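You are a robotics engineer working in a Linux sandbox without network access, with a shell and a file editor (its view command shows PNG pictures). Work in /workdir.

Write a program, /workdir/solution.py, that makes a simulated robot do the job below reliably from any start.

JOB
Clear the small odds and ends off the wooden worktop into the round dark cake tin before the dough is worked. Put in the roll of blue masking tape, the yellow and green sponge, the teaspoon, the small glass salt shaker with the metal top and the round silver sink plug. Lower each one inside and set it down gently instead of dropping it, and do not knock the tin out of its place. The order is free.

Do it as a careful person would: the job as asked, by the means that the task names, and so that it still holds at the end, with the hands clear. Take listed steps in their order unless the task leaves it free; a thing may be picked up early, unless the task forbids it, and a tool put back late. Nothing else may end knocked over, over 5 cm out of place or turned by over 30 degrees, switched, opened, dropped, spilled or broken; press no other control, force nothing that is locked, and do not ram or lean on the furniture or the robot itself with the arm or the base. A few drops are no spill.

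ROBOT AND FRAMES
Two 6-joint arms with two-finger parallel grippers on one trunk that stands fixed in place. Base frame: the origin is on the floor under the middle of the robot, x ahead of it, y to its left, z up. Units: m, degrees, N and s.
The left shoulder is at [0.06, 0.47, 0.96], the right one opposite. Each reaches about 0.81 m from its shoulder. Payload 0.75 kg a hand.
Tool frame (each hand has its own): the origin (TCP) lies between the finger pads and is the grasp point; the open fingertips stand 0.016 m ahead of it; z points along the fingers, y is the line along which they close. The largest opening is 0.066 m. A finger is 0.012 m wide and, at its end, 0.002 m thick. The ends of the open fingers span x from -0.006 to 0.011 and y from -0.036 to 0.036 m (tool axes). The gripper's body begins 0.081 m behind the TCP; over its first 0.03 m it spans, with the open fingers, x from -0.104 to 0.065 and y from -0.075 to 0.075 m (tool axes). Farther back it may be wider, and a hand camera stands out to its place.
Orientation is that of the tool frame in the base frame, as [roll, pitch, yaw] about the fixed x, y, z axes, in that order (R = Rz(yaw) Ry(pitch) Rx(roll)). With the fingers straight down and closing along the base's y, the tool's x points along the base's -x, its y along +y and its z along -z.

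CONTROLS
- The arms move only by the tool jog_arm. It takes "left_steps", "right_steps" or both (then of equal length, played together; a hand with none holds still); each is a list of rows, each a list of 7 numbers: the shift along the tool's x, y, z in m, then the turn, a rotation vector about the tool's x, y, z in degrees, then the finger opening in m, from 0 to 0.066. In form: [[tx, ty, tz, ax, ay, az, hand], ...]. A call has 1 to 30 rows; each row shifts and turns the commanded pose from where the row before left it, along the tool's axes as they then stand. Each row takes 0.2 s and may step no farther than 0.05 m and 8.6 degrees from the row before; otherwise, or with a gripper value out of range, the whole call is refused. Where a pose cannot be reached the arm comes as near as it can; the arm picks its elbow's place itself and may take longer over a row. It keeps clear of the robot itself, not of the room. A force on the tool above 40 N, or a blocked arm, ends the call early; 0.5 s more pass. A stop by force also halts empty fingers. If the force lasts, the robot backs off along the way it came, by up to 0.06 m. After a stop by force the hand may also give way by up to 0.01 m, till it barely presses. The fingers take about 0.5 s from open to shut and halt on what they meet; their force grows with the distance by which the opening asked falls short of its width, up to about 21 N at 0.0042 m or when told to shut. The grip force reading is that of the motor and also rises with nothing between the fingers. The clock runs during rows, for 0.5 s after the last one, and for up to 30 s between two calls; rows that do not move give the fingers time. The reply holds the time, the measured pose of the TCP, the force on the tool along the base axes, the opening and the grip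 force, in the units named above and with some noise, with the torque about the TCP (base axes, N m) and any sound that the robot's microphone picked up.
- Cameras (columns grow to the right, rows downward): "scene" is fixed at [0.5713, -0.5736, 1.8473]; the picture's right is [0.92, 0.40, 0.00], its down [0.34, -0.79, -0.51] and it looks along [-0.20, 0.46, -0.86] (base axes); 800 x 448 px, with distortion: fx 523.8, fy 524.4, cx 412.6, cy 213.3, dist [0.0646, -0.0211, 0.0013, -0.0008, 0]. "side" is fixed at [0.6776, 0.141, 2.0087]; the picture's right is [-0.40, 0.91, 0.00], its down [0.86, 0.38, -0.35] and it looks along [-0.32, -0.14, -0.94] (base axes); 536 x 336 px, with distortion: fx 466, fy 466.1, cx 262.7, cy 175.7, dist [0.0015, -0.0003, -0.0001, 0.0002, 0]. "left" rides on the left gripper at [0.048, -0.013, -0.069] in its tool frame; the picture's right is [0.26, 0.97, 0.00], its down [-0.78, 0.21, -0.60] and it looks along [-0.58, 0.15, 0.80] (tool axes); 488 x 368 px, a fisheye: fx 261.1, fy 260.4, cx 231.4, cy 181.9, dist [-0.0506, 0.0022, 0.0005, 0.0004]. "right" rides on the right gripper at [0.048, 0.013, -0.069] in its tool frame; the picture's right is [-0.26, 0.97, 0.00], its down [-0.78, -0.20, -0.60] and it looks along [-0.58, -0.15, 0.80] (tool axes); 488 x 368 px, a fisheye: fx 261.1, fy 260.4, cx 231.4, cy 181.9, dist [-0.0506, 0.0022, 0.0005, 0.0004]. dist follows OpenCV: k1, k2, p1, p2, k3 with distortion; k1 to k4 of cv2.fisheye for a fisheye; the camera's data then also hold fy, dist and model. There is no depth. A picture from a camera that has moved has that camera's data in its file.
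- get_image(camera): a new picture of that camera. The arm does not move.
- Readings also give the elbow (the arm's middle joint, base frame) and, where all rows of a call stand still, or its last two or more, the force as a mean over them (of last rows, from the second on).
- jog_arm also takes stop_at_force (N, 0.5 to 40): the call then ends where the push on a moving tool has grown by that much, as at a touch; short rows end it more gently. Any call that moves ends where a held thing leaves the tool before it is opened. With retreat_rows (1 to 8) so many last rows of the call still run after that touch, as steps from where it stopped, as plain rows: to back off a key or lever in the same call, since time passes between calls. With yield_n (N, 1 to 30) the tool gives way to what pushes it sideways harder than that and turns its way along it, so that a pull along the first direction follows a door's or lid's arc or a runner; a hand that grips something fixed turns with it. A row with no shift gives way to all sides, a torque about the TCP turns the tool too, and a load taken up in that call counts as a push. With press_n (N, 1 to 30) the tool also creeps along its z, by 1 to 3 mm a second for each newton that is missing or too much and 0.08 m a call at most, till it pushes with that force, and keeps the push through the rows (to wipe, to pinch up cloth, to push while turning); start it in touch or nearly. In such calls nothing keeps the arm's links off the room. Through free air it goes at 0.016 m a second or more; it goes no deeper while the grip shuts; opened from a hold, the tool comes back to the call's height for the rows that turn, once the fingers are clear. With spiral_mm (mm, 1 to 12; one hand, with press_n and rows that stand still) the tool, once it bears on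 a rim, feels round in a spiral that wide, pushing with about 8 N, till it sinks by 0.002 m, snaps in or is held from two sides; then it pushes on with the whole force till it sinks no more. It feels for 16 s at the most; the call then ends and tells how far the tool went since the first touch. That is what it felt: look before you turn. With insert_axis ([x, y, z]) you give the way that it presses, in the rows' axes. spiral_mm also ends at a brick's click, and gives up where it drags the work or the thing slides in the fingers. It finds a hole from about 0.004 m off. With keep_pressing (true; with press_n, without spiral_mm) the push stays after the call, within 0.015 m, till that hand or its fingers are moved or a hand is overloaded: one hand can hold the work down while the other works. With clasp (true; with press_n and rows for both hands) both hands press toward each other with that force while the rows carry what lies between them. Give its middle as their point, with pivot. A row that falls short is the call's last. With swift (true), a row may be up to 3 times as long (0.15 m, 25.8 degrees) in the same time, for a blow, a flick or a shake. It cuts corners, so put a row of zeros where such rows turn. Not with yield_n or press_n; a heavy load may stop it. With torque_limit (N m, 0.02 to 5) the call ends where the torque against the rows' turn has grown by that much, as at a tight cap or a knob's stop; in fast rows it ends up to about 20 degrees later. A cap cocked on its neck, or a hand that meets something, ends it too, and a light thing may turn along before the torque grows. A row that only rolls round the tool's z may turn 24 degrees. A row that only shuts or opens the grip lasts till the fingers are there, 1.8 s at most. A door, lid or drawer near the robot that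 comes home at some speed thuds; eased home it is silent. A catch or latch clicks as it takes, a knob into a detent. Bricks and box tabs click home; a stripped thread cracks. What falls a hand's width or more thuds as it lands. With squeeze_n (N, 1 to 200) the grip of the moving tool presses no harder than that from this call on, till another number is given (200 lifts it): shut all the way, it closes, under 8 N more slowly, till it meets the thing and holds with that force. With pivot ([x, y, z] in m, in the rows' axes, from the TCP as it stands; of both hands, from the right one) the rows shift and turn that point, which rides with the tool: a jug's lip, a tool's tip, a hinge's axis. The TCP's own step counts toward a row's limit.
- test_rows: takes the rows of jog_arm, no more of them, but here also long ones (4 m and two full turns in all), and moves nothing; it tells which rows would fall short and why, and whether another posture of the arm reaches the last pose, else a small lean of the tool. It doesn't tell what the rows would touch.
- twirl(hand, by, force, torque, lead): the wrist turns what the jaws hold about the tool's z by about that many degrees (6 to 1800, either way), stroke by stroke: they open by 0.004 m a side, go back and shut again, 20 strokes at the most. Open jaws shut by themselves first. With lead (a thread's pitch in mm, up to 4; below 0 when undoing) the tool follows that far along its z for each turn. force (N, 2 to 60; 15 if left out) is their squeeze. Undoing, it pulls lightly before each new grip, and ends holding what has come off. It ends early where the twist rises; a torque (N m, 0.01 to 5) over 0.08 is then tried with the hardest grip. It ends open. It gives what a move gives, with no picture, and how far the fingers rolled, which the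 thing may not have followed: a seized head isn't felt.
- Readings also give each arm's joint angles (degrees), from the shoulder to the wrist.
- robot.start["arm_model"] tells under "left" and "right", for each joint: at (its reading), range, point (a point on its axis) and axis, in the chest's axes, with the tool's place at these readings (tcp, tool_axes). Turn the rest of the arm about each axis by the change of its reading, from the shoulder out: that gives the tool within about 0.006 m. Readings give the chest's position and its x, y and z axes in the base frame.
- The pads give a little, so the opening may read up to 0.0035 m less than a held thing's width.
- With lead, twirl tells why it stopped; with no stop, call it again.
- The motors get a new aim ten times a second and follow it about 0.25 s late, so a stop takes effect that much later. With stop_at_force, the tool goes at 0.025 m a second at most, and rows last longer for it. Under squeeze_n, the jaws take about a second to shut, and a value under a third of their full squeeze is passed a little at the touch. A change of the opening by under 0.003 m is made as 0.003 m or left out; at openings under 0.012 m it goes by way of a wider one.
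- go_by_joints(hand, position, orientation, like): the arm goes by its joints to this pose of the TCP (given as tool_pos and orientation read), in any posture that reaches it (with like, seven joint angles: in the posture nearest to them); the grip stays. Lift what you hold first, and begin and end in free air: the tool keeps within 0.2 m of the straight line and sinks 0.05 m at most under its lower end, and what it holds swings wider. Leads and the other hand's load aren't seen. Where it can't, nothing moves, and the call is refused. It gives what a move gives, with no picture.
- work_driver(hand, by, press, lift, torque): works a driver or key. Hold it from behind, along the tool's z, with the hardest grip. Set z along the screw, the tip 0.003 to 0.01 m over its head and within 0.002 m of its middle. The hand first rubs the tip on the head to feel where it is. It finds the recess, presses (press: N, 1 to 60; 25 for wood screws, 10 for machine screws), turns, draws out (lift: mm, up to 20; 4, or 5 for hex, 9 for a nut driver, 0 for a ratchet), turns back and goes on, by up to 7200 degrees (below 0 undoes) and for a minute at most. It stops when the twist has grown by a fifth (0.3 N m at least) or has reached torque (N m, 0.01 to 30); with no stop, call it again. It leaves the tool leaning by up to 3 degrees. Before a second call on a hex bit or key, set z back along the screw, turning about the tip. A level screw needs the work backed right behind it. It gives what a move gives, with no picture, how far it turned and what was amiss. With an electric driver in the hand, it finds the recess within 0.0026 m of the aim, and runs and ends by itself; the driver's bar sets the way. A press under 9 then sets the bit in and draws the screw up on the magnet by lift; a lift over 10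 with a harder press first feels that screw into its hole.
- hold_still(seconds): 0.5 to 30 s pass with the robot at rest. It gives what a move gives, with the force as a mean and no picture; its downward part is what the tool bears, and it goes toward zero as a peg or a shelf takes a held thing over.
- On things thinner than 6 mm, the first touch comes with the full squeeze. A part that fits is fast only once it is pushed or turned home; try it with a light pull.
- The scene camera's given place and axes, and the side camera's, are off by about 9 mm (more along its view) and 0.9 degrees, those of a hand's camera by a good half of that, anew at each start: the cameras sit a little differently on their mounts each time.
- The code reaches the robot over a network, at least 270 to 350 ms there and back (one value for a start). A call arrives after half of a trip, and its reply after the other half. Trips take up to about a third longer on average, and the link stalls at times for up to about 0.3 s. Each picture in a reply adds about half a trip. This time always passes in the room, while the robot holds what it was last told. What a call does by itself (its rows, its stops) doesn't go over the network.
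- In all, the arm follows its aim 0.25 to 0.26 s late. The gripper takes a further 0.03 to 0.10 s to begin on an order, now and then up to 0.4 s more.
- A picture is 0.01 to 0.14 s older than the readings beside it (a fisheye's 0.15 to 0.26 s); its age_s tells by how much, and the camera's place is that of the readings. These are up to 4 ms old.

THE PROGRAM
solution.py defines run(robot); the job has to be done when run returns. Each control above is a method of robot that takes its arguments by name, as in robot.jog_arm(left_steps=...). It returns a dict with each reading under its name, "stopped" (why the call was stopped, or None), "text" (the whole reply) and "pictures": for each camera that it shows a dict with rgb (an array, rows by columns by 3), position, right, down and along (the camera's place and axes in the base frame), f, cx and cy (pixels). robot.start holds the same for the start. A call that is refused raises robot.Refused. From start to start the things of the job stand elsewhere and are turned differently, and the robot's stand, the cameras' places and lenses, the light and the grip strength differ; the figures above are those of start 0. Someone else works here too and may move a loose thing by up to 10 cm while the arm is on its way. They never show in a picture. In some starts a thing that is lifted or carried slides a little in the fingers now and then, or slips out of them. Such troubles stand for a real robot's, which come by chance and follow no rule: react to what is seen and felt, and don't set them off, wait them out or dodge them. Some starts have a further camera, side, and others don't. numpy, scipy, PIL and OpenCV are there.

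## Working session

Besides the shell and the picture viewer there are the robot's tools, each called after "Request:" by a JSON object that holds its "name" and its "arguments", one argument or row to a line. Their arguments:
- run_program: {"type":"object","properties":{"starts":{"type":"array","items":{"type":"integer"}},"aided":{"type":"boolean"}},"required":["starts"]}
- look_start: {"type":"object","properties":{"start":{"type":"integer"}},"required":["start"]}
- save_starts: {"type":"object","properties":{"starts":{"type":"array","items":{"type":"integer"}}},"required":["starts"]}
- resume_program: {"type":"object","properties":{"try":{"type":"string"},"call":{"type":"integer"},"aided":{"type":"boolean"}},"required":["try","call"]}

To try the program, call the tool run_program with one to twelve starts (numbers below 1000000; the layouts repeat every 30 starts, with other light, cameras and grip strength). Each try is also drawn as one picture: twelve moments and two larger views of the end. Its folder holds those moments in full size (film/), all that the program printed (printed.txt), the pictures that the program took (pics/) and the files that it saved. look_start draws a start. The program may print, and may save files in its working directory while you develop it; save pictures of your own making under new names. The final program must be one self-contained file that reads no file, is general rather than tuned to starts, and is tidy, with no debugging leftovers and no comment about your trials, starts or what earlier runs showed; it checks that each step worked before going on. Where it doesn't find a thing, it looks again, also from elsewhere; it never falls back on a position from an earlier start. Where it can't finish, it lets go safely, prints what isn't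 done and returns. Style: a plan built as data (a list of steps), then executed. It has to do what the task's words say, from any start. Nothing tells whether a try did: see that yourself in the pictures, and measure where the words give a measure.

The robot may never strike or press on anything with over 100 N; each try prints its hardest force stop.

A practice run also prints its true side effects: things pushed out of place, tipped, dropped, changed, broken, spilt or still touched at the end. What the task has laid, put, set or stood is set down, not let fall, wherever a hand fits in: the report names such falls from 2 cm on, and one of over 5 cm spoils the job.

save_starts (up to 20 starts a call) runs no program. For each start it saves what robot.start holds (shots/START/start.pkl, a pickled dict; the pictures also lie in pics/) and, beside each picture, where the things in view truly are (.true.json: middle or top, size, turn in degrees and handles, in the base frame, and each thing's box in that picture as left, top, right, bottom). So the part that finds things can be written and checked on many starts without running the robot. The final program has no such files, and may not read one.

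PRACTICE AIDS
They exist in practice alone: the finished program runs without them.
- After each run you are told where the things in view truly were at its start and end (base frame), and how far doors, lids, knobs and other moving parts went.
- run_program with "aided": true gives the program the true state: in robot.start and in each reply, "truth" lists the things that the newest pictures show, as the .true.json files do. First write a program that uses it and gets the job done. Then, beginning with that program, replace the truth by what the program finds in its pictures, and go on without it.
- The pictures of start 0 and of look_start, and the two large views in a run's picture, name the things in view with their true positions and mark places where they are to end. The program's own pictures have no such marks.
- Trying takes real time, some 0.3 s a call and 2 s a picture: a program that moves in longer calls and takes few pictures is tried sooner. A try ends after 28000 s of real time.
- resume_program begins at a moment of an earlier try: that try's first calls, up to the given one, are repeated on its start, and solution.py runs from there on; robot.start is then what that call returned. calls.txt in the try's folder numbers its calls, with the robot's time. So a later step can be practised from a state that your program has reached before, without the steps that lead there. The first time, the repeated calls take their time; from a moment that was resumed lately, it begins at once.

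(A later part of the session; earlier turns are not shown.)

```bash
cd /workdir; ls; ls runs | tail -15; wc -l src/*.py solution.py
```

```text
dev
pics
runs
shots
solution.py
src
start0
v
014_start29
014_start3
014_start5
015_start0
015_start11
015_start17
015_start23
015_start24
015_start25
015_start31
015_start36
015_start38
015_start44
015_start50
015_start57
   193 src/a_shapes.py
    72 src/b_arm.py
   209 src/c_vision.py
   174 src/d_hand.py
   232 src/e_plan.py
   354 src/f_job.py
    65 src/x1.py
    72 src/z_debug.py
  1306 solution.py
  2677 total
```

```bash
cd /workdir; cat src/a_shapes.py src/b_arm.py
```

```text
"""Clear the tape, sponge, teaspoon, salt shaker and plug off the worktop into the cake tin.

The things are found by fitting their outlines to the pictures. A plan then gives each one its
place in the tin: plug, sponge and shaker on the floor, spoon and tape on the sponge. Each step
picks one thing up under the eye of the hand camera and lowers it until it touches.

Lengths are in metres and angles in radians. A pose is [x, y, z, yaw] of the middle of a thing's foot.
"""

import copy
from contextlib import contextmanager
from dataclasses import dataclass

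import cv2
import numpy as np
from scipy.spatial.transform import Rotation

TABLE = 0.90
TIN_FLOOR = 0.004
TIN_RIM = 0.075
UP = np.array([0.0, 0.0, 1.0])

TIN, MILL = "cake tin", "salt mill"
PLUG, SPONGE, SPOON, TAPE, SHAKER = "plug", "sponge", "teaspoon", "masking tape", "salt shaker"
ORDER = (PLUG, SPONGE, SPOON, SHAKER, TAPE)


class Setback(Exception):
    """A step did not go as planned."""


@contextmanager
def reported():
    """Print a setback and go on."""
    try:
        yield
    except Setback as setback:
        print(f"Setback: {setback}")


# ---------------------------------------------------------------- geometry

def turn(axis, angle):
    """Rotation matrices about one coordinate axis."""
    angle = np.asarray(angle, float)
    i, j = (axis + 1) % 3, (axis + 2) % 3
    matrix = np.zeros(angle.shape + (3, 3))
    matrix[..., axis, axis] = 1
    matrix[..., i, i] = matrix[..., j, j] = np.cos(angle)
    matrix[..., j, i] = np.sin(angle)
    matrix[..., i, j] = -np.sin(angle)
    return matrix


def spin(vector):
    return Rotation.from_rotvec(vector).as_matrix()


def placed(points, pose):
    """Points of a thing, moved to one pose or to each of several."""
    return points @ turn(2, -pose[..., 3]) + pose[..., None, :3]


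def apart(a, b):
    return float(np.hypot(a[0] - b[0], a[1] - b[1]))


def circle(radius, z, count=48):
    angle = (np.arange(count) + 0.5) * 2 * np.pi / count
    return np.c_[radius * np.cos(angle), radius * np.sin(angle), np.full(count, z)]


def rounded_box(half_x, half_y, radius, z):
    corners = circle(radius, z, 32)
    return corners + np.sign(corners) * [half_x - radius, half_y - radius, 0]


def mirrored(half):
    """A closed loop from one side of it, given in millimetres."""
    half = np.array(half) / 1000
    return np.vstack([half, half[-2:0:-1] * [1, -1, 1]])


def patch(corner, first, second, step=0.011):
    """Points that cover the parallelogram spanned from a corner by its two neighbours."""
    corner = np.array(corner)
    a, b = (np.linspace(0, end - corner, int(np.linalg.norm(end - corner) / step) + 2) for end in (first, second))
    return (corner + a[:, None] + b).reshape(-1, 3)


def clearance(points, solids):
    """Least distance of a cloud from upright rings and cylinders: (x, y, middle radius, half width, top)."""
    least = np.ones(points.shape[:-2])
    for x, y, middle, half, top in solids:
        beside = np.abs(np.hypot(points[..., 0] - x, points[..., 1] - y) - middle) - half
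        above = points[..., 2] - top
        distance = np.hypot(np.maximum(beside, 0), np.maximum(above, 0)) + np.minimum(np.maximum(beside, above), 0)
        least = np.minimum(least, distance.min(-1))
    return least


# ---------------------------------------------------------------- the things

@dataclass(frozen=True)
class Outline:
    """An edge of a colour: one loop, or the hull of several. With sign -1 the colour lies outside.

    The hull of the points in behind may cover a part of it.
    """
    colour: str
    loops: tuple
    sign: int = 1
    behind: np.ndarray = None


@dataclass(frozen=True)
class Shape:
    """How a thing looks and what room it takes. It looks the same after each period of yaw; 0 is round.

    To count as seen it needs a score in the search, a quality of fit, a share of its outline in sight,
    and in a survey the support of enough views.
    """
    outlines: tuple
    solids: tuple
    period: float = 0.0
    least_score: float = 0.12
    least_quality: float = 0.45
    least_share: float = 0.6
    least_support: float = 0.3

    @property
    def height(self):
        return max(solid[4] for solid in self.solids)

    @property
    def skin(self):
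        return np.vstack([circle(middle + half, z, 6 + int(300 * (middle + half))) + [x, y, 0]
                          for x, y, middle, half, top in self.solids for z in (0, top)])


@dataclass(frozen=True)
class Grip:
    """Where the pads take a thing (x, y, z, yaw and cant of the hand), how far from the fingertips, and how hard.

    A thing that sags hangs lower by that share of the distance from the pads.
    """
    holds: tuple
    depth: float
    opening: float
    release: float
    widths: tuple
    squeeze: float = 200
    sag: float = 0.0


SPOON_EDGE = mirrored([(58, 0, 8.2), (54, 6.8, 8), (45, 11, 7.4), (33, 14, 6.7), (22, 11.5, 9), (15, 5.3, 10.5),
                       (10, 1.8, 11.2), (0, 1.3, 11.9), (-7, 1.6, 12.3), (-22, 2.3, 11), (-32, 2.7, 5.6),
                       (-52, 3.4, 2.3), (-74, 4.2, 0.8), (-80, 3.4, 0.6), (-82, 0, 0.5)])

SHAPES = {
    TIN: Shape((Outline("dark", (circle(0.099, 0), circle(0.104, TIN_RIM))),), ((0, 0, 0.101, 0.003, TIN_RIM),),
               least_score=0.04, least_quality=0.55, least_share=0.24),
    MILL: Shape((Outline("brown", (circle(0.026, 0.003), circle(0.0225, 0.07), circle(0.0205, 0.137))),
                 Outline("metal", (circle(0.0048, 0.175),))), ((0, 0, 0, 0.028, 0.18),),
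                least_score=0.27, least_quality=0.3, least_support=0.12),
    TAPE: Shape((Outline("blue", (circle(0.0555, 0), circle(0.0555, 0.025))),
                 Outline("blue", (circle(0.0415, 0.025),), -1)), ((0, 0, 0.047, 0.009, 0.025),)),
    SPONGE: Shape((Outline("green", tuple(rounded_box(0.0466, 0.0317, 0.008, z) for z in (0.024, 0.03))),),
                  (*((x, 0, 0, 0.032, 0.031) for x in (-0.015, 0.015)),
                   *((x, y, 0, 0.009, 0.031) for x in (-0.038, 0.038) for y in (-0.023, 0.023))), np.pi),
    PLUG: Shape((Outline("metal", (circle(0.0332, 0.005),)),), ((0, 0, 0, 0.034, 0.008), (0, 0, 0, 0.009, 0.027))),
    SHAKER: Shape((Outline("metal", (circle(0.0157, 0.076), circle(0.0095, 0.083))),
                   Outline("metal", (circle(0.0156, 0.0485),),
                           behind=np.vstack([circle(0.0175, 0.064), circle(0.0175, 0.076)]))),
                  ((0, 0, 0, 0.021, 0.088),), least_score=0.1, least_quality=0.36),
    SPOON: Shape((Outline("metal", (SPOON_EDGE,)),),
                 ((0.043, 0, 0, 0.015, 0.009), (0.028, 0, 0, 0.015, 0.011), (-0.005, 0, 0, 0.005, 0.014),
                  (-0.03, 0, 0, 0.005, 0.008), (-0.055, 0, 0, 0.005, 0.004), (-0.077, 0, 0, 0.005, 0.003)), 2 * np.pi),
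}

GRIPS = {
    PLUG: Grip(((0, 0, 0.021, 0, 0),), 0.006, 0.04, 0.032, (0.008, 0.024)),
    # The sponge is as wide as the open hand, so it is taken across a corner.
    SPONGE: Grip(tuple((0.033, side * 0.019, 0.02, side * np.pi / 4 + yaw, 0) for side in (-1, 1) for yaw in (0, np.pi)),
                 0.01, 0.066, 0.062, (0.012, 0.052), squeeze=6, sag=0.3),
    # A canted hand reaches a spoon that lies close along the tin's wall.
    SPOON: Grip(tuple((-0.012, 0, 0.0105, yaw, cant) for yaw in (0, np.pi) for cant in (0, -0.33, 0.33)),
                0.007, 0.026, 0.018, (0.0005, 0.01)),
    TAPE: Grip(((0, 0.047, 0.016, 0, 0), (0, -0.047, 0.016, 0, 0)), 0.007, 0.04, 0.03, (0.011, 0.024)),
    SHAKER: Grip(((0, 0, 0.069, 0, 0),), 0.012, 0.056, 0.048, (0.025, 0.044)),
}


# ---------------------------------------------------------------- arm and gripper

SHOULDERS = {"left": np.array([0.06, 0.47, 0.96]), "right": np.array([0.06, -0.47, 0.96])}
UPPER_ARM, FOREARM, WRIST = 0.3059, 0.3, 0.1997
LEAST_BEND, STRETCHED_BEND, MOST_PITCH = np.radians([31, 50, 122])
WIDE_OPEN = 0.066
FINGERTIP = np.array([0.003, 0, 0.016])

HAND_BODY = np.vstack([
    patch((-0.022, -0.075, -0.078), (0.026, -0.075, -0.078), (-0.022, 0.075, -0.078)),
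    patch((-0.022, -0.075, -0.11), (0.026, -0.075, -0.11), (-0.022, 0.075, -0.11), 0.03),
    patch((-0.04, -0.04, -0.085), (0.04, -0.04, -0.085), (-0.04, 0.04, -0.085), 0.02),
    patch((0.04, -0.028, -0.07), (0.065, -0.028, -0.081), (0.04, 0.028, -0.07)),
    patch((-0.04, -0.025, -0.1), (-0.095, -0.025, -0.092), (-0.04, 0.025, -0.1)),
    patch((-0.105, -0.025, -0.1), (-0.115, -0.025, -0.14), (-0.105, 0.025, -0.1), 0.02),
    *(circle(0.045, z, 10) for z in (-0.12, -0.16, -0.2, -0.24))])


def finger_points(opening):
    return FINGERTIP + np.array([[x * (0.005 + 0.25 * back), side * (opening / 2 + y * (0.002 + 0.33 * back)), -back]
                                 for side in (-1, 1) for back in np.linspace(0, 0.08, 9)
                                 for x, y in ((-1, 0), (1, 0), (-1, 1), (0, 1), (1, 1))])


def hand_points(opening):
    return np.vstack([finger_points(opening), HAND_BODY])


def attitude(yaw=0.0, lean=0.0, cant=0.0):
    """Fingers down, leaning toward the yaw about the line along which they close, then canted sideways."""
    return turn(2, yaw) @ turn(0, cant) @ turn(1, np.pi - lean)


def joints_for(side, position, rotation, limited=False):
    """Swing, lift, elbow bend, forearm roll, wrist pitch and wrist roll for a tool pose.

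    If limited, the elbow and the wrist stay off their ends, and the pose is met as nearly as that allows.
    """
    wrist = position - WRIST * rotation[..., 2] - SHOULDERS[side]
    distance = np.linalg.norm(wrist, axis=-1)
    swing = np.arctan2(wrist[..., 1], wrist[..., 0])
    cosine = (distance ** 2 - UPPER_ARM ** 2 - FOREARM ** 2) / (2 * UPPER_ARM * FOREARM)
    bend = np.maximum(np.arccos(np.clip(cosine, -1, 1)), LEAST_BEND if limited else 0)
    lift = np.arcsin(wrist[..., 2] / distance) + np.arctan2(FOREARM * np.sin(bend), UPPER_ARM + FOREARM * np.cos(bend))
    rest = turn(1, lift - bend) @ turn(2, -swing) @ rotation @ turn(1, -np.pi / 2)
    pitch = np.minimum(np.arccos(np.clip(rest[..., 0, 0], -1, 1)), MOST_PITCH if limited else np.pi)
    return np.stack([swing, lift, bend, np.arctan2(rest[..., 1, 0], -rest[..., 2, 0]),
                     pitch, np.arctan2(rest[..., 0, 1], rest[..., 0, 2])], -1)


def tool_at(side, joints):
    swing, lift, bend, roll, pitch, twist = np.moveaxis(joints, -1, 0)
    upper = turn(2, swing) @ turn(1, -lift)
    fore = upper @ turn(1, bend)
    tool = fore @ turn(0, roll) @ turn(1, pitch) @ turn(0, twist) @ turn(1, np.pi / 2)
    return SHOULDERS[side] + UPPER_ARM * upper[..., 0] + FOREARM * fore[..., 0] + WRIST * tool[..., 2], tool


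def joint_room(joints):
    """How far a posture stays inside the range in which the arm moves freely, counted like a clearance."""
    _, _, bend, roll, pitch, twist = np.moveaxis(np.degrees(joints), -1, 0)
    wrist = np.min([125 - np.abs(roll), pitch - 10, 123 - pitch, 172 - np.abs(twist)], axis=0)
    return np.minimum(0.0014 * (bend - 27), 0.0025 * wrist)


def joint_play(joints):
    """How far each joint sags from its command, and how far friction lets it trail."""
    level = np.cos(joints[1] - joints[2])
    load = 0.55 * np.cos(joints[1]) + 0.45 * level
    return np.radians([[0, 1.8 * load, -0.45 * level, 0, 0, 0], [0.17, 0.3 + 1.15 * load, 0.42, 0.15, 0.22, 0.18]])
```

```bash
cd /workdir; cat src/c_vision.py src/d_hand.py
```

```text
# ---------------------------------------------------------------- vision

WORKSPACE = ((0.12, 0.72), (-0.72, 0.72))
MAP_STEP = 0.002
WIDE_REACHES = (24, 16, 12, 8, 5, 3, 3)
FINGERS = Shape(tuple(
    Outline("finger", tuple(np.array([[x, side * (WIDE_OPEN / 2 + y), z] for x in span for y in (0, thickness)])
                            for span, thickness, z in (((-0.002, 0.0078), 0.0012, 0.0165),
                                                       ((-0.008, 0.0159), 0.0102, -0.0155))))
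    for side in (-1, 1)), ())


class View:
    """A picture with its camera. The camera may truly be tilted a little about the pivot."""

    def __init__(self, picture, origin=None, axes=None, pivot=None, side=None):
        self.picture, self.side = picture, side
        self.origin = np.array(picture["position"]) if origin is None else origin
        self.axes = np.array([picture[key] for key in ("right", "down", "along")]) if axes is None else axes
        self.pivot = self.origin if pivot is None else pivot
        rows, columns = np.indices(picture["rgb"].shape[:2])
        lens = 1.03 * picture["f"] if picture["model"] == "fisheye" else np.inf
        self.hidden = (np.hypot(columns - picture["cx"], rows - picture["cy"]) > lens).astype(np.uint8)
        self.maps = {}

    def project(self, points, tilt=(0, 0, 0)):
        picture, k = self.picture, self.picture["dist"]
        x, y, z = np.moveaxis(((points - self.pivot) @ spin(tilt) + self.pivot - self.origin) @ self.axes.T, -1, 0)
        if picture["model"] == "fisheye":
            radius = np.hypot(x, y) + 1e-9
            angle = np.arctan2(radius, z)
            scale = angle * np.polyval([*k[::-1], 1], angle ** 2) / radius
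            x, y = x * scale, y * scale
        else:
            x, y = x / z, y / z
            square = x * x + y * y
            scale = np.polyval([k[4], k[1], k[0], 1], square) + 2 * (k[2] * y + k[3] * x)
            x, y = x * scale + k[3] * square, y * scale + k[2] * square
        return np.stack([x * picture["f"] + picture["cx"], y * picture["fy"] + picture["cy"]], -1)

    def without(self, points, tilt=(0, 0, 0)):
        """The same view, less what a convex body covers."""
        view = copy.copy(self)
        hull = cv2.convexHull(np.round(self.project(points, tilt)).astype(np.int32))
        view.hidden = cv2.polylines(cv2.fillConvexPoly(self.hidden.copy(), hull, 1), [hull], True, 1, 4)
        view.maps = {}
        return view

    def evidence(self, colour):
        """How much each pixel has a colour, from 0 to 1, judged against the wood; NaN where hidden."""
        if colour not in self.maps:
            red, green, blue = cv2.split(cv2.GaussianBlur(self.picture["rgb"].astype(np.float32), (0, 0), 0.7))
            warmth = (red - blue) / (red + blue + 20)
            wood = (warmth > 0.15) & (red > 80)
            wood_warmth, wood_red = (np.median(warmth[wood]), np.median(red[wood])) if wood.any() else (0.3, 170)
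            other = np.maximum(red, blue)
            value = {
                "blue": lambda: (-warmth - 0.05) / 0.2,
                "green": lambda: (green - other) / (green + other + 20) / 0.12,
                "metal": lambda: (wood_warmth - warmth - 0.05) / 0.2,
                "dark": lambda: np.log(0.8 * wood_red / (red + 5)) / 0.8,
                "brown": lambda: np.minimum((warmth - wood_warmth + 0.35 * np.log(wood_red / (red + 5))) / 0.2,
                                            (warmth - wood_warmth + 0.1) / 0.1),
                "finger": lambda: 1.2 - red / 150,
            }[colour]()
            self.maps[colour] = np.where(self.hidden, np.nan, np.clip(value, 0, 1)).astype(np.float32)
        return self.maps[colour]

    def sample(self, colour, pixels):
        return cv2.remap(self.evidence(colour), pixels.astype(np.float32), None, cv2.INTER_LINEAR, borderValue=np.nan)


@dataclass
class Sighting:
    """A fitted pose with the camera's tilt, and the shares met of the outline in sight and of the whole outline."""
    pose: np.ndarray
    tilt: np.ndarray
    quality: float
    share: float


def pixels_of(view, points, state):
    return view.project(placed(points, state), state[4:])


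def trace(view, outline, state, count=64):
    """Evenly spread points of an outline as the camera sees it, with outward normals in the picture."""
    points = np.vstack(outline.loops)
    pixels = pixels_of(view, points, state)
    if len(outline.loops) == 1:
        order = np.arange(len(points))[::-1]
    else:
        order = cv2.convexHull(pixels.astype(np.float32), returnPoints=False)[:, 0]
    order = np.r_[order, order[0]]
    run = np.r_[0, np.cumsum(np.linalg.norm(np.diff(pixels[order], axis=0), axis=1))]
    along = (np.arange(count) + 0.5) / count * run[-1] + np.array([[-1], [0], [1]])
    before, middle, after = np.stack([np.interp(along % run[-1], run, axis) for axis in points[order].T], -1)
    tangent = pixels_of(view, after, state) - pixels_of(view, before, state)
    return middle, tangent[:, ::-1] * [1, -1] / (np.linalg.norm(tangent, axis=1, keepdims=True) + 1e-9)


def match_edges(view, outline, state, reach):
    """Look for the colour's edge across the outline, up to so many pixels to either side."""
    points, normals = trace(view, outline, state)
    pixels = pixels_of(view, points, state)
    offsets = np.arange(-reach - 2, reach + 2.1, 0.5)
    profile = outline.sign * view.sample(outline.colour, pixels[:, None] + offsets[:, None] * normals[:, None])
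    drop = np.lib.stride_tricks.sliding_window_view(profile, 9, axis=1) @ np.array([1, 1, 1, 1, 0, -1, -1, -1, -1]) / 4
    offsets = offsets[4:-4]
    seen = np.isfinite(drop[:, len(offsets) // 2])
    drop = np.nan_to_num(drop)
    best = np.argmax(drop * (1 - 0.3 * (offsets / reach) ** 2), axis=1)[:, None]
    peak = np.take_along_axis(drop, best, 1)
    weight = np.maximum(drop - 0.6 * peak, 0) * (np.abs(offsets - offsets[best]) <= 2) + 1e-9 * (offsets == 0)
    edge = (pixels * normals).sum(1) + weight @ offsets / weight.sum(1)
    shown = np.ones(len(points), bool)
    if outline.behind is not None:
        cover = cv2.convexHull(pixels_of(view, outline.behind, state).astype(np.float32))
        shown &= [cv2.pointPolygonTest(cover, pixel, False) < 0 for pixel in pixels.tolist()]
    return view, points, normals, edge, np.clip((peak[:, 0] - 0.15) / 0.3, 0, 1) * shown, seen & shown, shown


def fit(views, shape, prior, spread, reaches, start=None):
    """Fit a pose and the camera's tilt (seven numbers) to the edges in the views."""
    state = np.array(prior if start is None else start, float)
    stiffness = np.maximum(spread, 1e-6) ** -2.0
    for reach in reaches:
        matches = [match_edges(view, outline, state, reach) for view in views for outline in shape.outlines]
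        misses = [np.concatenate([(pixels_of(view, points, state + nudge) * normals).sum(1) - edge
                                  for view, points, normals, edge, *_ in matches])
                  for nudge in 1e-4 * np.eye(8, 7, -1)]
        miss, slope = misses[0], (np.array(misses[1:]) - misses[0]).T / 1e-4
        strength, seen, shown = (np.concatenate([match[i] for match in matches]) for i in (4, 5, 6))
        step = np.zeros(7)
        for scale in (reach, reach / 2, reach / 3, reach / 3):
            weight = 2 * strength / reach ** 2 / (1 + ((miss + slope @ step) / scale) ** 2) ** 2
            step = np.linalg.solve(slope.T * weight @ slope + np.diag(stiffness),
                                   stiffness * (prior - state) - slope.T @ (weight * miss))
        state += step
    met, seen, shown = (counts.reshape(len(views), -1).sum(1)
                        for counts in (strength * (np.abs(miss + slope @ step) < 1.5), seen, shown))
    quality = (met / np.maximum(seen, shape.least_share * shown)).min()
    return Sighting(state[:4], state[4:], float(quality), float(met.sum() / shown.sum()))


def contrast_map(view, outline, points, tilt):
    """How a colour stands out from its surroundings on a plane. Broad patches of it are background."""
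    pixels = view.project(points, tilt)
    value = view.sample(outline.colour, pixels)
    seen, value = np.isfinite(value), np.nan_to_num(value)
    if outline.colour == "metal":
        width = int((np.ptp(outline.loops[0][:, 1]) + 0.02) / MAP_STEP) | 1
        broad = cv2.morphologyEx(((value > 0.25) | ~seen).astype(np.uint8), cv2.MORPH_OPEN,
                                 cv2.getStructuringElement(cv2.MORPH_ELLIPSE, (width, width)))
        coloured = (view.sample("blue", pixels) > 0.6) | (view.sample("green", pixels) > 0.6)
        seen &= cv2.dilate(broad | cv2.medianBlur(coloured.astype(np.uint8), 3), np.ones((5, 5))) == 0
    seen = seen.astype(np.float32)
    surround = cv2.GaussianBlur(value * seen, (0, 0), 5) / (cv2.GaussianBlur(seen, (0, 0), 5) + 1e-6)
    return outline.sign * (value - surround) * seen


def search(view, shape, region, level, tilt, count=3):
    """The best places for a shape that stands at a level, by correlation on maps of its loops' planes."""
    xs, ys = (np.arange(low - 0.1, high + 0.1, MAP_STEP) for low, high in region)
    grid = np.stack([*np.meshgrid(xs, ys, indexing="ij"), np.zeros((len(xs), len(ys)))], -1)
    layers = [(loop, contrast_map(view, outline, grid + (level + loop[:, 2].mean()) * UP, tilt))
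              for outline in shape.outlines for loop in outline.loops]
    yaws = np.arange(0, shape.period or 0.1, np.radians(7.5))
    scores = np.zeros((len(yaws), len(xs), len(ys)), np.float32)
    for score, yaw in zip(scores, yaws):
        for loop, contrast in layers:
            corners = (loop @ turn(2, -yaw))[:, 1::-1] / MAP_STEP
            half = int(np.abs(corners).max()) + 12
            fine = cv2.fillPoly(np.zeros((8 * half + 4,) * 2, np.float32), [np.round(4 * (corners + half) + 1.5).astype(np.int32)], 1)
            mask = cv2.resize(fine, None, fx=0.25, fy=0.25, interpolation=cv2.INTER_AREA)
            ideal = (mask * (mask - cv2.GaussianBlur(mask, (0, 0), 5))).sum()
            score += cv2.filter2D(contrast, -1, mask / ideal / len(layers), borderType=cv2.BORDER_CONSTANT)
    best, turned = scores.max(0), scores.argmax(0)
    margin = round(0.1 / MAP_STEP)
    peaks = (best == cv2.dilate(best, np.ones((15, 15)))) & np.pad(np.ones(np.subtract(best.shape, 2 * margin), bool), margin)
    ranked = sorted(zip(*np.nonzero(peaks)), key=lambda cell: -best[cell])[:count]
    return [(float(best[i, j]), np.array([xs[i], ys[j], level, yaws[turned[i, j]]])) for i, j in ranked]


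def find(view, name, region, tilt, doubt, level=TABLE, guess=None):
    """The best sighting of a thing within a region, or None. Doubt is how unsure the camera's tilt is."""
    shape = SHAPES[name]
    spread = np.array([0.01, 0.01, 0.004, 0.15 * bool(shape.period), doubt, doubt, doubt / 2])
    sightings = [fit([view], shape, np.r_[pose, tilt], spread, (9, 6, 4, 3, 3))
                 for score, pose in search(view, shape, region, level, tilt) if score > shape.least_score]
    if guess is not None:
        sightings.append(fit([view], shape, np.r_[guess, tilt], spread, WIDE_REACHES))
    return max((s for s in sightings if s.quality > shape.least_quality), key=lambda s: s.share, default=None)


def around(pose, distance):
    return [(middle - distance, middle + distance) for middle in pose[:2]]


def calibrate(picture, origin, axes):
    """The hand camera's true place and axes in the tool frame, from the outline of the open fingers."""
    view = View(picture, origin, axes)
    spread = np.array([0.005, 0.005, 0.006, 0, 0.01, 0.01, 0.01])
    found = max((fit([view], FINGERS, np.zeros(7), spread, (16, 12, 8, 5, 3, 3, 3), [x, y, z, 0, 0, 0, 0])
                 for x in (-0.005, 0.005) for y in (-0.004, 0.004) for z in (-0.006, 0.006)),
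                key=lambda sighting: sighting.quality)
    return origin - found.pose[:3], axes @ spin(found.tilt).T, found.quality


# ---------------------------------------------------------------- moving a hand

def paced(side, path, speed):
    """Resample a joint path into rows that start and end softly; speed is in metres a row."""
    positions, _ = tool_at(side, path)
    cost = np.maximum(np.linalg.norm(np.diff(positions, axis=0), axis=1) / speed,
                      np.abs(np.diff(path, axis=0)).max(1) / 0.13)
    run = np.r_[0, np.cumsum(cost + 1e-9)]
    count = int(1.3 * run[-1]) + 1
    share = np.arange(1, count + 1) / count
    share -= 0.6 * np.sin(2 * np.pi * share) / (2 * np.pi)
    return np.stack([np.interp(share * run[-1], run, joint) for joint in path.T], -1)


def straight(side, start, end):
    """The joint path of a straight line between two tool poses."""
    share = np.linspace(0, 1, 16)[:, None]
    swing = Rotation.from_matrix(start[1].T @ end[1]).as_rotvec()
    return joints_for(side, start[0] + share * (end[0] - start[0]), start[1] @ spin(share * swing), limited=True)


class Hand:
    """One arm with its gripper and camera. Poses asked of it are true ones: its known tilt is taken out."""

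    def __init__(self, robot, side):
        self.robot, self.side = robot, side
        self.read(robot.start)
        self.aim = self.joints + joint_play(self.joints)[0]
        self.opening = WIDE_OPEN
        self.tilt = np.zeros(3)
        self.aligned = False
        self.load = None
        self.least_width = 0.0
        self.brightest = None
        self.mount = None
        self.calibrations = 0

    def read(self, reply):
        self.position = np.array(reply[f"{self.side}_tool_pos"])
        self.rotation = Rotation.from_euler("xyz", reply[f"{self.side}_orientation"], degrees=True).as_matrix()
        self.joints = joints_for(self.side, self.position, self.rotation)
        self.width = reply[f"{self.side}_gripper_width"]
        self.stopped = reply["stopped"] or ""

    @property
    def pose(self):
        return self.position, spin(self.tilt) @ self.rotation

    def send(self, rows, **options):
        for first in range(0, len(rows), 30):
            steps = np.array(rows[first:first + 30], float).tolist()
            try:
                self.read(self.robot.jog_arm(**{f"{self.side}_steps": steps}, **options))
            except self.robot.Refused as refusal:
                raise Setback(f"a move of the {self.side} hand was refused ({refusal})") from refusal
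            if self.stopped:
                break

    def follow(self, path, **options):
        """Lead the joints through a path, commanding ahead by their sag and friction."""
        rows, joints, aim = [], self.joints, self.aim
        position, rotation = tool_at(self.side, aim)
        for goal in path:
            sag, friction = joint_play(goal)
            lead = np.clip(aim - joints - sag + friction * (goal - joints) / np.radians(0.03), -friction, friction)
            joints, aim = goal, goal + sag + lead
            next_position, next_rotation = tool_at(self.side, aim)
            shift = rotation.T @ (next_position - position)
            swing = Rotation.from_matrix(rotation.T @ next_rotation).as_rotvec()
            count = int(max(np.linalg.norm(shift) / 0.049, np.linalg.norm(swing) / 0.148)) + 1
            rows += [[*spin(-swing * i / count) @ shift / count, *np.degrees(swing / count), self.opening]
                     for i in range(count)]
            position, rotation = next_position, next_rotation
        self.send(rows + [[0] * 6 + [self.opening]], **options)
        self.aim = self.joints if self.stopped else aim + self.joints - joints

    def go(self, route, tolerance):
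        """Follow the joint path that route() gives from where the hand stands.

        It goes on after a stop if the load has only slid, or if the arm is so straight that friction reads as a force.
        """
        for _ in range(3):
            path = route()
            self.follow(path)
            if "left the tool" not in self.stopped and not (self.stopped and self.joints[2] < STRETCHED_BEND):
                break
            self.set_opening(self.opening)
            self.check_load()
        self.check_load()
        short = np.linalg.norm(tool_at(self.side, path[-1])[0] - self.position)
        if self.stopped or short > tolerance:
            raise Setback(f"the {self.side} hand ended {short * 1000:.0f} mm short ({self.stopped or 'held up'})")

    def check_load(self):
        if self.load is not None and self.width < self.least_width:
            self.load = None
            raise Setback(f"the load has left the {self.side} hand")

    def move(self, position, rotation=None, speed=0.015, tolerance=0.02):
        """Go in a straight line."""
        end = position, self.rotation if rotation is None else spin(-self.tilt) @ rotation
        self.go(lambda: paced(self.side, straight(self.side, (self.position, self.rotation), end), speed), tolerance)

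    def room(self, positions, rotations, solids):
        """Clearance of the hand and its load from the things and the worktop at true poses."""
        cloud = hand_points(max(self.opening, self.width))
        if self.load is not None:
            cloud = np.vstack([cloud, self.load])
        points = positions[..., None, :] + cloud @ np.swapaxes(rotations, -1, -2)
        return np.minimum(clearance(points, solids), points[..., 2].min(-1) - TABLE)

    def route(self, position, rotation, solids, margin):
        """The lowest way to a pose that keeps a margin: straight up, across by the joints, straight down."""
        start, end = (self.position, self.rotation), (position, spin(-self.tilt) @ rotation)
        for height in np.arange(min(start[0][2], position[2]), 1.25, 0.01):
            tops = [(np.r_[at[:2], max(at[2], height)], turned) for at, turned in (start, end)]
            across = np.linspace(*(joints_for(self.side, *top, limited=True) for top in tops), 40)
            positions, rotations = tool_at(self.side, across)
            if self.room(positions, spin(self.tilt) @ rotations, solids).min() >= margin:
                legs = (straight(self.side, start, tops[0]), across, straight(self.side, tops[1], end))
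                return np.vstack([paced(self.side, leg, 0.035 if self.load is None else 0.025) for leg in legs])
        raise Setback(f"no clear way for the {self.side} hand")

    def travel(self, position, rotation, solids, margin):
        self.go(lambda: self.route(position, rotation, solids, margin), 0.03)

    def lower(self, position, rotation, deepest):
        """Sink to a pose, and on by up to deepest, until the hand stays behind its command. True if it did.

        The joints' friction swamps the force reading, so a touch is told by the height alone.
        """
        stalls = 0
        while (above := self.position[2] - position[2]) > 0.0015 - deepest:
            drop = np.clip(above - 0.008, 0.004, 0.03)
            self.move(position + (above - drop) * UP, rotation, speed=0.006, tolerance=0.04)
            behind = self.position[2] - position[2] - above + drop
            stalls = stalls + 1 if behind > min(0.6 * drop, 0.008) else 0
            if stalls >= (1 if above < 0.004 else 2):
                return True
        return False

    def set_opening(self, opening, step=WIDE_OPEN, **options):
        """Move the fingers, gently if the step is small."""
        self.opening = opening
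        for _ in range(4):
            widths = np.linspace(self.width, opening, int(abs(opening - self.width) / step) + 2)[1:]
            self.send([[0] * 6 + [width] for width in np.clip([*widths, opening], 0, WIDE_OPEN)], **options)
            if self.width > opening - 0.004:
                break

    def withdraw(self):
        """Loosen the fingers, rise clear, and open wide."""
        self.load = None
        if self.opening < WIDE_OPEN or self.position[2] < TABLE + 0.1:
            self.set_opening(min(self.width + 0.012, WIDE_OPEN), 0.004)
            self.move(self.position + 0.08 * UP, tolerance=0.1)
            self.set_opening(WIDE_OPEN)

    def look(self):
        """A view from the hand's camera, with the fingers and the load left out."""
        picture = self.robot.get_image(camera=self.side)["pictures"][self.side]
        if self.mount is None or (self.width > WIDE_OPEN - 0.001 and self.calibrations < 4):
            self.brightest = picture["rgb"] if self.brightest is None else np.maximum(self.brightest, picture["rgb"])
            nominal = View(picture)
            mount = self.rotation.T @ (nominal.origin - self.position), nominal.axes @ self.rotation
            *self.mount, quality = calibrate({**picture, "rgb": self.brightest}, *mount)
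            self.calibrations += quality > 0.5
        origin, axes = self.position + self.rotation @ self.mount[0], self.mount[1] @ self.rotation.T
        view = View(picture, origin, axes, self.position, self.side)
        for body in [*np.split(finger_points(self.width), 2), *([] if self.load is None else [self.load])]:
            view = view.without(self.position + body @ self.rotation.T)
        return view
```

```bash
cd /workdir; cat src/e_plan.py
```

```text
# ---------------------------------------------------------------- planning

LEANS = np.radians(np.arange(-50, 51, 5))
ALL_YAWS = np.radians(np.arange(0, 360, 15))
REGRASP_COST = 0.15
BLOCKED_COST = 0.4
HOPELESS = 2.0
MOST_TRIES = 10
TIN_INSIDE = 0.098
TIN_SPOTS = np.mgrid[-7:8, -7:8].reshape(2, -1).T / 100
SUPPORTS = {PLUG: TIN, SPONGE: TIN, SPOON: SPONGE, SHAKER: TIN, TAPE: SPONGE}
LEVELS = {PLUG: TIN_FLOOR, SPONGE: TIN_FLOOR, SPOON: TIN_FLOOR + 0.031, SHAKER: TIN_FLOOR, TAPE: TIN_FLOOR + 0.037}


class Scene:
    """What is known: the poses of the things, which are in the tin, and what has been tried with each."""

    def __init__(self):
        self.poses = {}
        self.packed = set()
        self.worktop = np.zeros((0, 2))
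        self.tries = dict.fromkeys(ORDER, 0)
        self.blocked = {name: [] for name in ORDER}

    def note(self, name, pose):
        """Take a new pose of a thing. What lies in the tin goes along with it."""
        if name == TIN:
            for inside in self.packed:
                self.poses[inside] = self.poses[inside] + np.r_[(pose - self.poses[TIN])[:3], 0]
        self.poses[name] = np.array(pose)

    def outline_worktop(self):
        """The worktop reaches at least as far as the things that have stood on it: its two corners."""
        feet = np.vstack([self.worktop, *(placed(SHAPES[name].skin, pose)[:, :2] for name, pose in self.poses.items())])
        self.worktop = np.array([feet.min(0), feet.max(0)])

    def solids(self, *but):
        """The room that the things take, less the named ones."""
        return [(*placed(np.array([[x, y, 0]]), pose)[0, :2], middle, half, pose[2] + top)
                for name, pose in self.poses.items() if name not in but
                for x, y, middle, half, top in SHAPES[name].solids]

    def to_fetch(self, name):
        return name in self.poses and name not in self.packed and self.tries[name] < MOST_TRIES


@dataclass(frozen=True)
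class Step:
    """Take a thing from one pose to another with one grip. The goal lies in the tin if the tin's pose is given."""
    name: str
    side: str
    hold: tuple
    lean: float
    source: np.ndarray
    goal: np.ndarray
    tin: np.ndarray = None


def risk(margin):
    """The cost of a clearance: 1 at a touch, and next to nothing from two centimetres on."""
    return np.exp(-np.maximum(margin, -0.04) / 0.004)


def tall(solids):
    return [solid for solid in solids if solid[4] > TABLE + 0.05]


def grasp_pose(name, pose, hold, lean):
    rotation = attitude(pose[..., 3] + hold[3], lean, hold[4])
    pads = placed(np.array([hold[:3]]), pose)[..., 0, :]
    return pads - rotation @ (FINGERTIP - GRIPS[name].depth * UP), rotation


def way_in(rotation):
    """The line, one metre high, by which a grasp is neared: upright, or along the fingers to keep the thing in view."""
    along = rotation[..., 2] / rotation[..., 2:, 2]
    return np.where(rotation[..., 2:, 0] < 0, along, UP)


def turned(poses, yaws):
    """Each pose with each of some yaws added."""
    return (np.reshape(poses, (-1, 1, 4)) + np.outer(yaws, [0, 0, 0, 1])).reshape(-1, 4)


def look_alikes(name, poses):
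    """The poses at which a thing lies just as it does at the given ones."""
    period = SHAPES[name].period
    return turned(poses, np.arange(0, 6, period) if period else ALL_YAWS)


def grasp_room(side, name, poses, hold, lean, solids, picking):
    """Clearance of the hand (-1 out of reach) and its wrist roll, for each pose of a thing."""
    position, rotation = grasp_pose(name, poses, hold, lean)
    rise = 0.04 * way_in(rotation) if picking else (TABLE + TIN_RIM + 0.012 - poses[:, 2:3]) * UP
    joints = joints_for(side, position, rotation)
    room = np.minimum(joint_room(joints), joint_room(joints_for(side, position + rise, rotation)))
    free = room > 0
    cloud = hand_points(GRIPS[name].opening if picking else GRIPS[name].release)
    points = position[free, None] + cloud @ np.swapaxes(rotation[free], 1, 2)
    rooms = [room[free], clearance(points, solids), points[:, -len(HAND_BODY):, 2].min(1) - TABLE - 0.005]
    if picking:
        rooms.append(clearance(points + rise[free, None], tall(solids)))
    room[free], room[~free] = np.min(rooms, axis=0), -1
    return room, joints[:, 5]


def grasps_of(name):
    """The hands, holds and leans for a thing. One that sags does so least with the fingers pointing toward it."""
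    grip = GRIPS[name]
    return [(side, hold, lean) for side in SHOULDERS for hold in grip.holds for lean in LEANS
            if not grip.sag or lean * np.sign(hold[0] * np.cos(hold[3]) + hold[1] * np.sin(hold[3])) < 0.1]


def grasp_costs(name, poses, solids, picking):
    """Cost and wrist roll of each way to grasp a thing (rows) at each of some poses (columns)."""
    grasps = grasps_of(name)
    rooms, twists = zip(*(grasp_room(side, name, poses, hold, lean, solids, picking) for side, hold, lean in grasps))
    slants = [[0.02 * (lean + 0.15) ** 2 + 0.3 * abs(hold[4])] for _, hold, lean in grasps]
    return risk(np.array(rooms)) + slants, np.array(twists)


def best_step(name, source, goal, solids, tin=None):
    """The step with most room at both ends, little lean and little turning of the wrist."""
    sources, goals = look_alikes(name, source), look_alikes(name, goal)
    pick, pick_twist = grasp_costs(name, sources, solids, True)
    put, put_twist = grasp_costs(name, goals, solids if tin is None else tall(solids), tin is None)
    cost = pick[:, :, None] + put[:, None] + 0.003 * np.abs(pick_twist[:, :, None] - put_twist[:, None])
    grasp, start, end = np.unravel_index(np.argmin(cost), cost.shape)
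    return Step(name, *grasps_of(name)[grasp], sources[start], goals[end], tin)


def footprint(name, poses):
    """The middles and radii of the discs that a thing covers at each of some poses."""
    solids = np.array(SHAPES[name].solids, float)
    return placed(solids[:, :3] * [1, 1, 0], poses)[..., :2], solids[:, 2] + solids[:, 3]


def pair_costs(name, poses, other, other_poses):
    """The cost of each pair of poses of two things in the tin: one rests on the other, or keeps away from it."""
    if SUPPORTS[other] == name:
        return risk(0.026 - np.linalg.norm(poses[:, None, :2] - other_poses[:, :2], axis=-1))
    (middles, radii), (other_middles, other_radii) = footprint(name, poses), footprint(other, other_poses)
    distances = np.linalg.norm(middles[:, None, :, None] - other_middles[:, None], axis=-1)
    return risk((distances - radii[:, None] - other_radii).min((2, 3)))


def stopovers(name, solids, tin, worktop):
    """Poses on the worktop near the tin at which a thing can be put down for another grip, and their costs."""
    (low_x, low_y), (high_x, high_y) = worktop
    places = np.mgrid[low_x + 0.035:high_x:0.035, low_y:high_y:0.04, TABLE:TABLE + 1, 0:1].reshape(4, -1).T
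    places = places[np.abs(np.linalg.norm(places[:, :2] - tin[:2], axis=1) - 0.21) < 0.07]
    stops = turned(places, ALL_YAWS[::2])
    skins = placed(SHAPES[name].skin, stops)
    on_worktop = ((skins[..., :2] > worktop[0]) & (skins[..., :2] < worktop[1])).all((1, 2))
    gaps = clearance(skins, solids)
    return stops[on_worktop & (gaps > 0.015)], risk(gaps[on_worktop & (gaps > 0.015)] - 0.008)


class Options:
    """The poses in the tin that a thing can be given, what each costs, and the steps that take it there."""

    def __init__(self, name, scene, gone):
        self.name, self.tin = name, scene.poses[TIN]
        self.source = scene.poses[name] if scene.to_fetch(name) else None
        if name in scene.packed:
            self.spots, self.costs = scene.poses[name][None], np.zeros(1)
            return
        self.solids = scene.solids(name, *gone)
        self.spots, self.costs = self.spots_in_tin()
        for offset in scene.blocked[name]:
            self.costs += BLOCKED_COST * (np.linalg.norm(self.spots[:, :2] - self.tin[:2] - offset, axis=1) < 0.025)
        put = grasp_costs(name, look_alikes(name, self.spots), tall(self.solids), False)[0]
        put = put.reshape(len(put), len(self.spots), -1).min(2)
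        self.stops, fetch = self.ways_to_fetch(scene.worktop)
        total = fetch.min(1, keepdims=True) + put
        self.costs += total.min(0)
        self.ways = fetch.argmin(1)[total.argmin(0)]

    def spots_in_tin(self):
        period = SHAPES[self.name].period
        spots = np.c_[TIN_SPOTS + self.tin[:2], np.tile([self.tin[2] + LEVELS[self.name], 0], (len(TIN_SPOTS), 1))]
        spots = turned(spots, ALL_YAWS[ALL_YAWS < period - 0.01] if period else [0])
        middles, radii = footprint(self.name, spots)
        wall = TIN_INSIDE - (np.linalg.norm(middles - self.tin[:2], axis=-1) + radii).max(1)
        return spots[wall > 0.006], risk(wall[wall > 0.006])

    def ways_to_fetch(self, worktop):
        """The cost of getting the thing into each grasp (rows), directly or by way of each stopover (columns)."""
        if self.source is None:
            return [None], np.zeros((len(grasps_of(self.name)), 1))
        direct = grasp_costs(self.name, look_alikes(self.name, self.source), self.solids, True)[0].min(1, keepdims=True)
        stops, stop_costs = stopovers(self.name, self.solids, self.tin, worktop)
        at_stop = grasp_costs(self.name, stops, self.solids, True)[0]
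        there = (direct + at_stop).min(0)
        if not SHAPES[self.name].period:
            there = np.where((stops[:, None, :2] == stops[:, :2]).all(2), there, np.inf).min(1, initial=np.inf)
        return [None, *stops], np.c_[direct, REGRASP_COST + stop_costs + there + at_stop]

    def steps(self, index):
        if self.source is None or self.costs[index] > HOPELESS:
            return []
        stop = self.stops[self.ways[index]]
        if stop is None:
            return [best_step(self.name, self.source, self.spots[index], self.solids, self.tin)]
        return [best_step(self.name, self.source, stop, self.solids),
                best_step(self.name, stop, self.spots[index], self.solids, self.tin)]


def make_plan(scene):
    """The steps that are left, for the arrangement in the tin that leaves most room for things and hands.

    Once the sponge and the shaker have their places, those of the other three do not depend on each other.
    """
    options, gone = {}, []
    for name in ORDER:
        options[name] = Options(name, scene, gone)
        if options[name].source is not None and options[name].costs.min() <= HOPELESS:
            gone.append(name)
    pairs = {(name, other): pair_costs(name, options[name].spots, other, options[other].spots)
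             for name in (SPONGE, SHAKER) for other in ORDER if other not in (name, SPONGE)}
    others = (PLUG, SPOON, TAPE)

    def costs_of(name, sponge):
        return options[name].costs + pairs[SPONGE, name][sponge] + pairs[SHAKER, name]

    total = options[SPONGE].costs[:, None] + options[SHAKER].costs + pairs[SPONGE, SHAKER]
    total += [sum(costs_of(name, sponge).min(1) for name in others) for sponge in range(len(total))]
    chosen = dict(zip((SPONGE, SHAKER), np.unravel_index(np.argmin(total), total.shape)))
    chosen.update({name: np.argmin(costs_of(name, chosen[SPONGE])[chosen[SHAKER]]) for name in others})
    return [step for name in ORDER for step in options[name].steps(chosen[name])]
```

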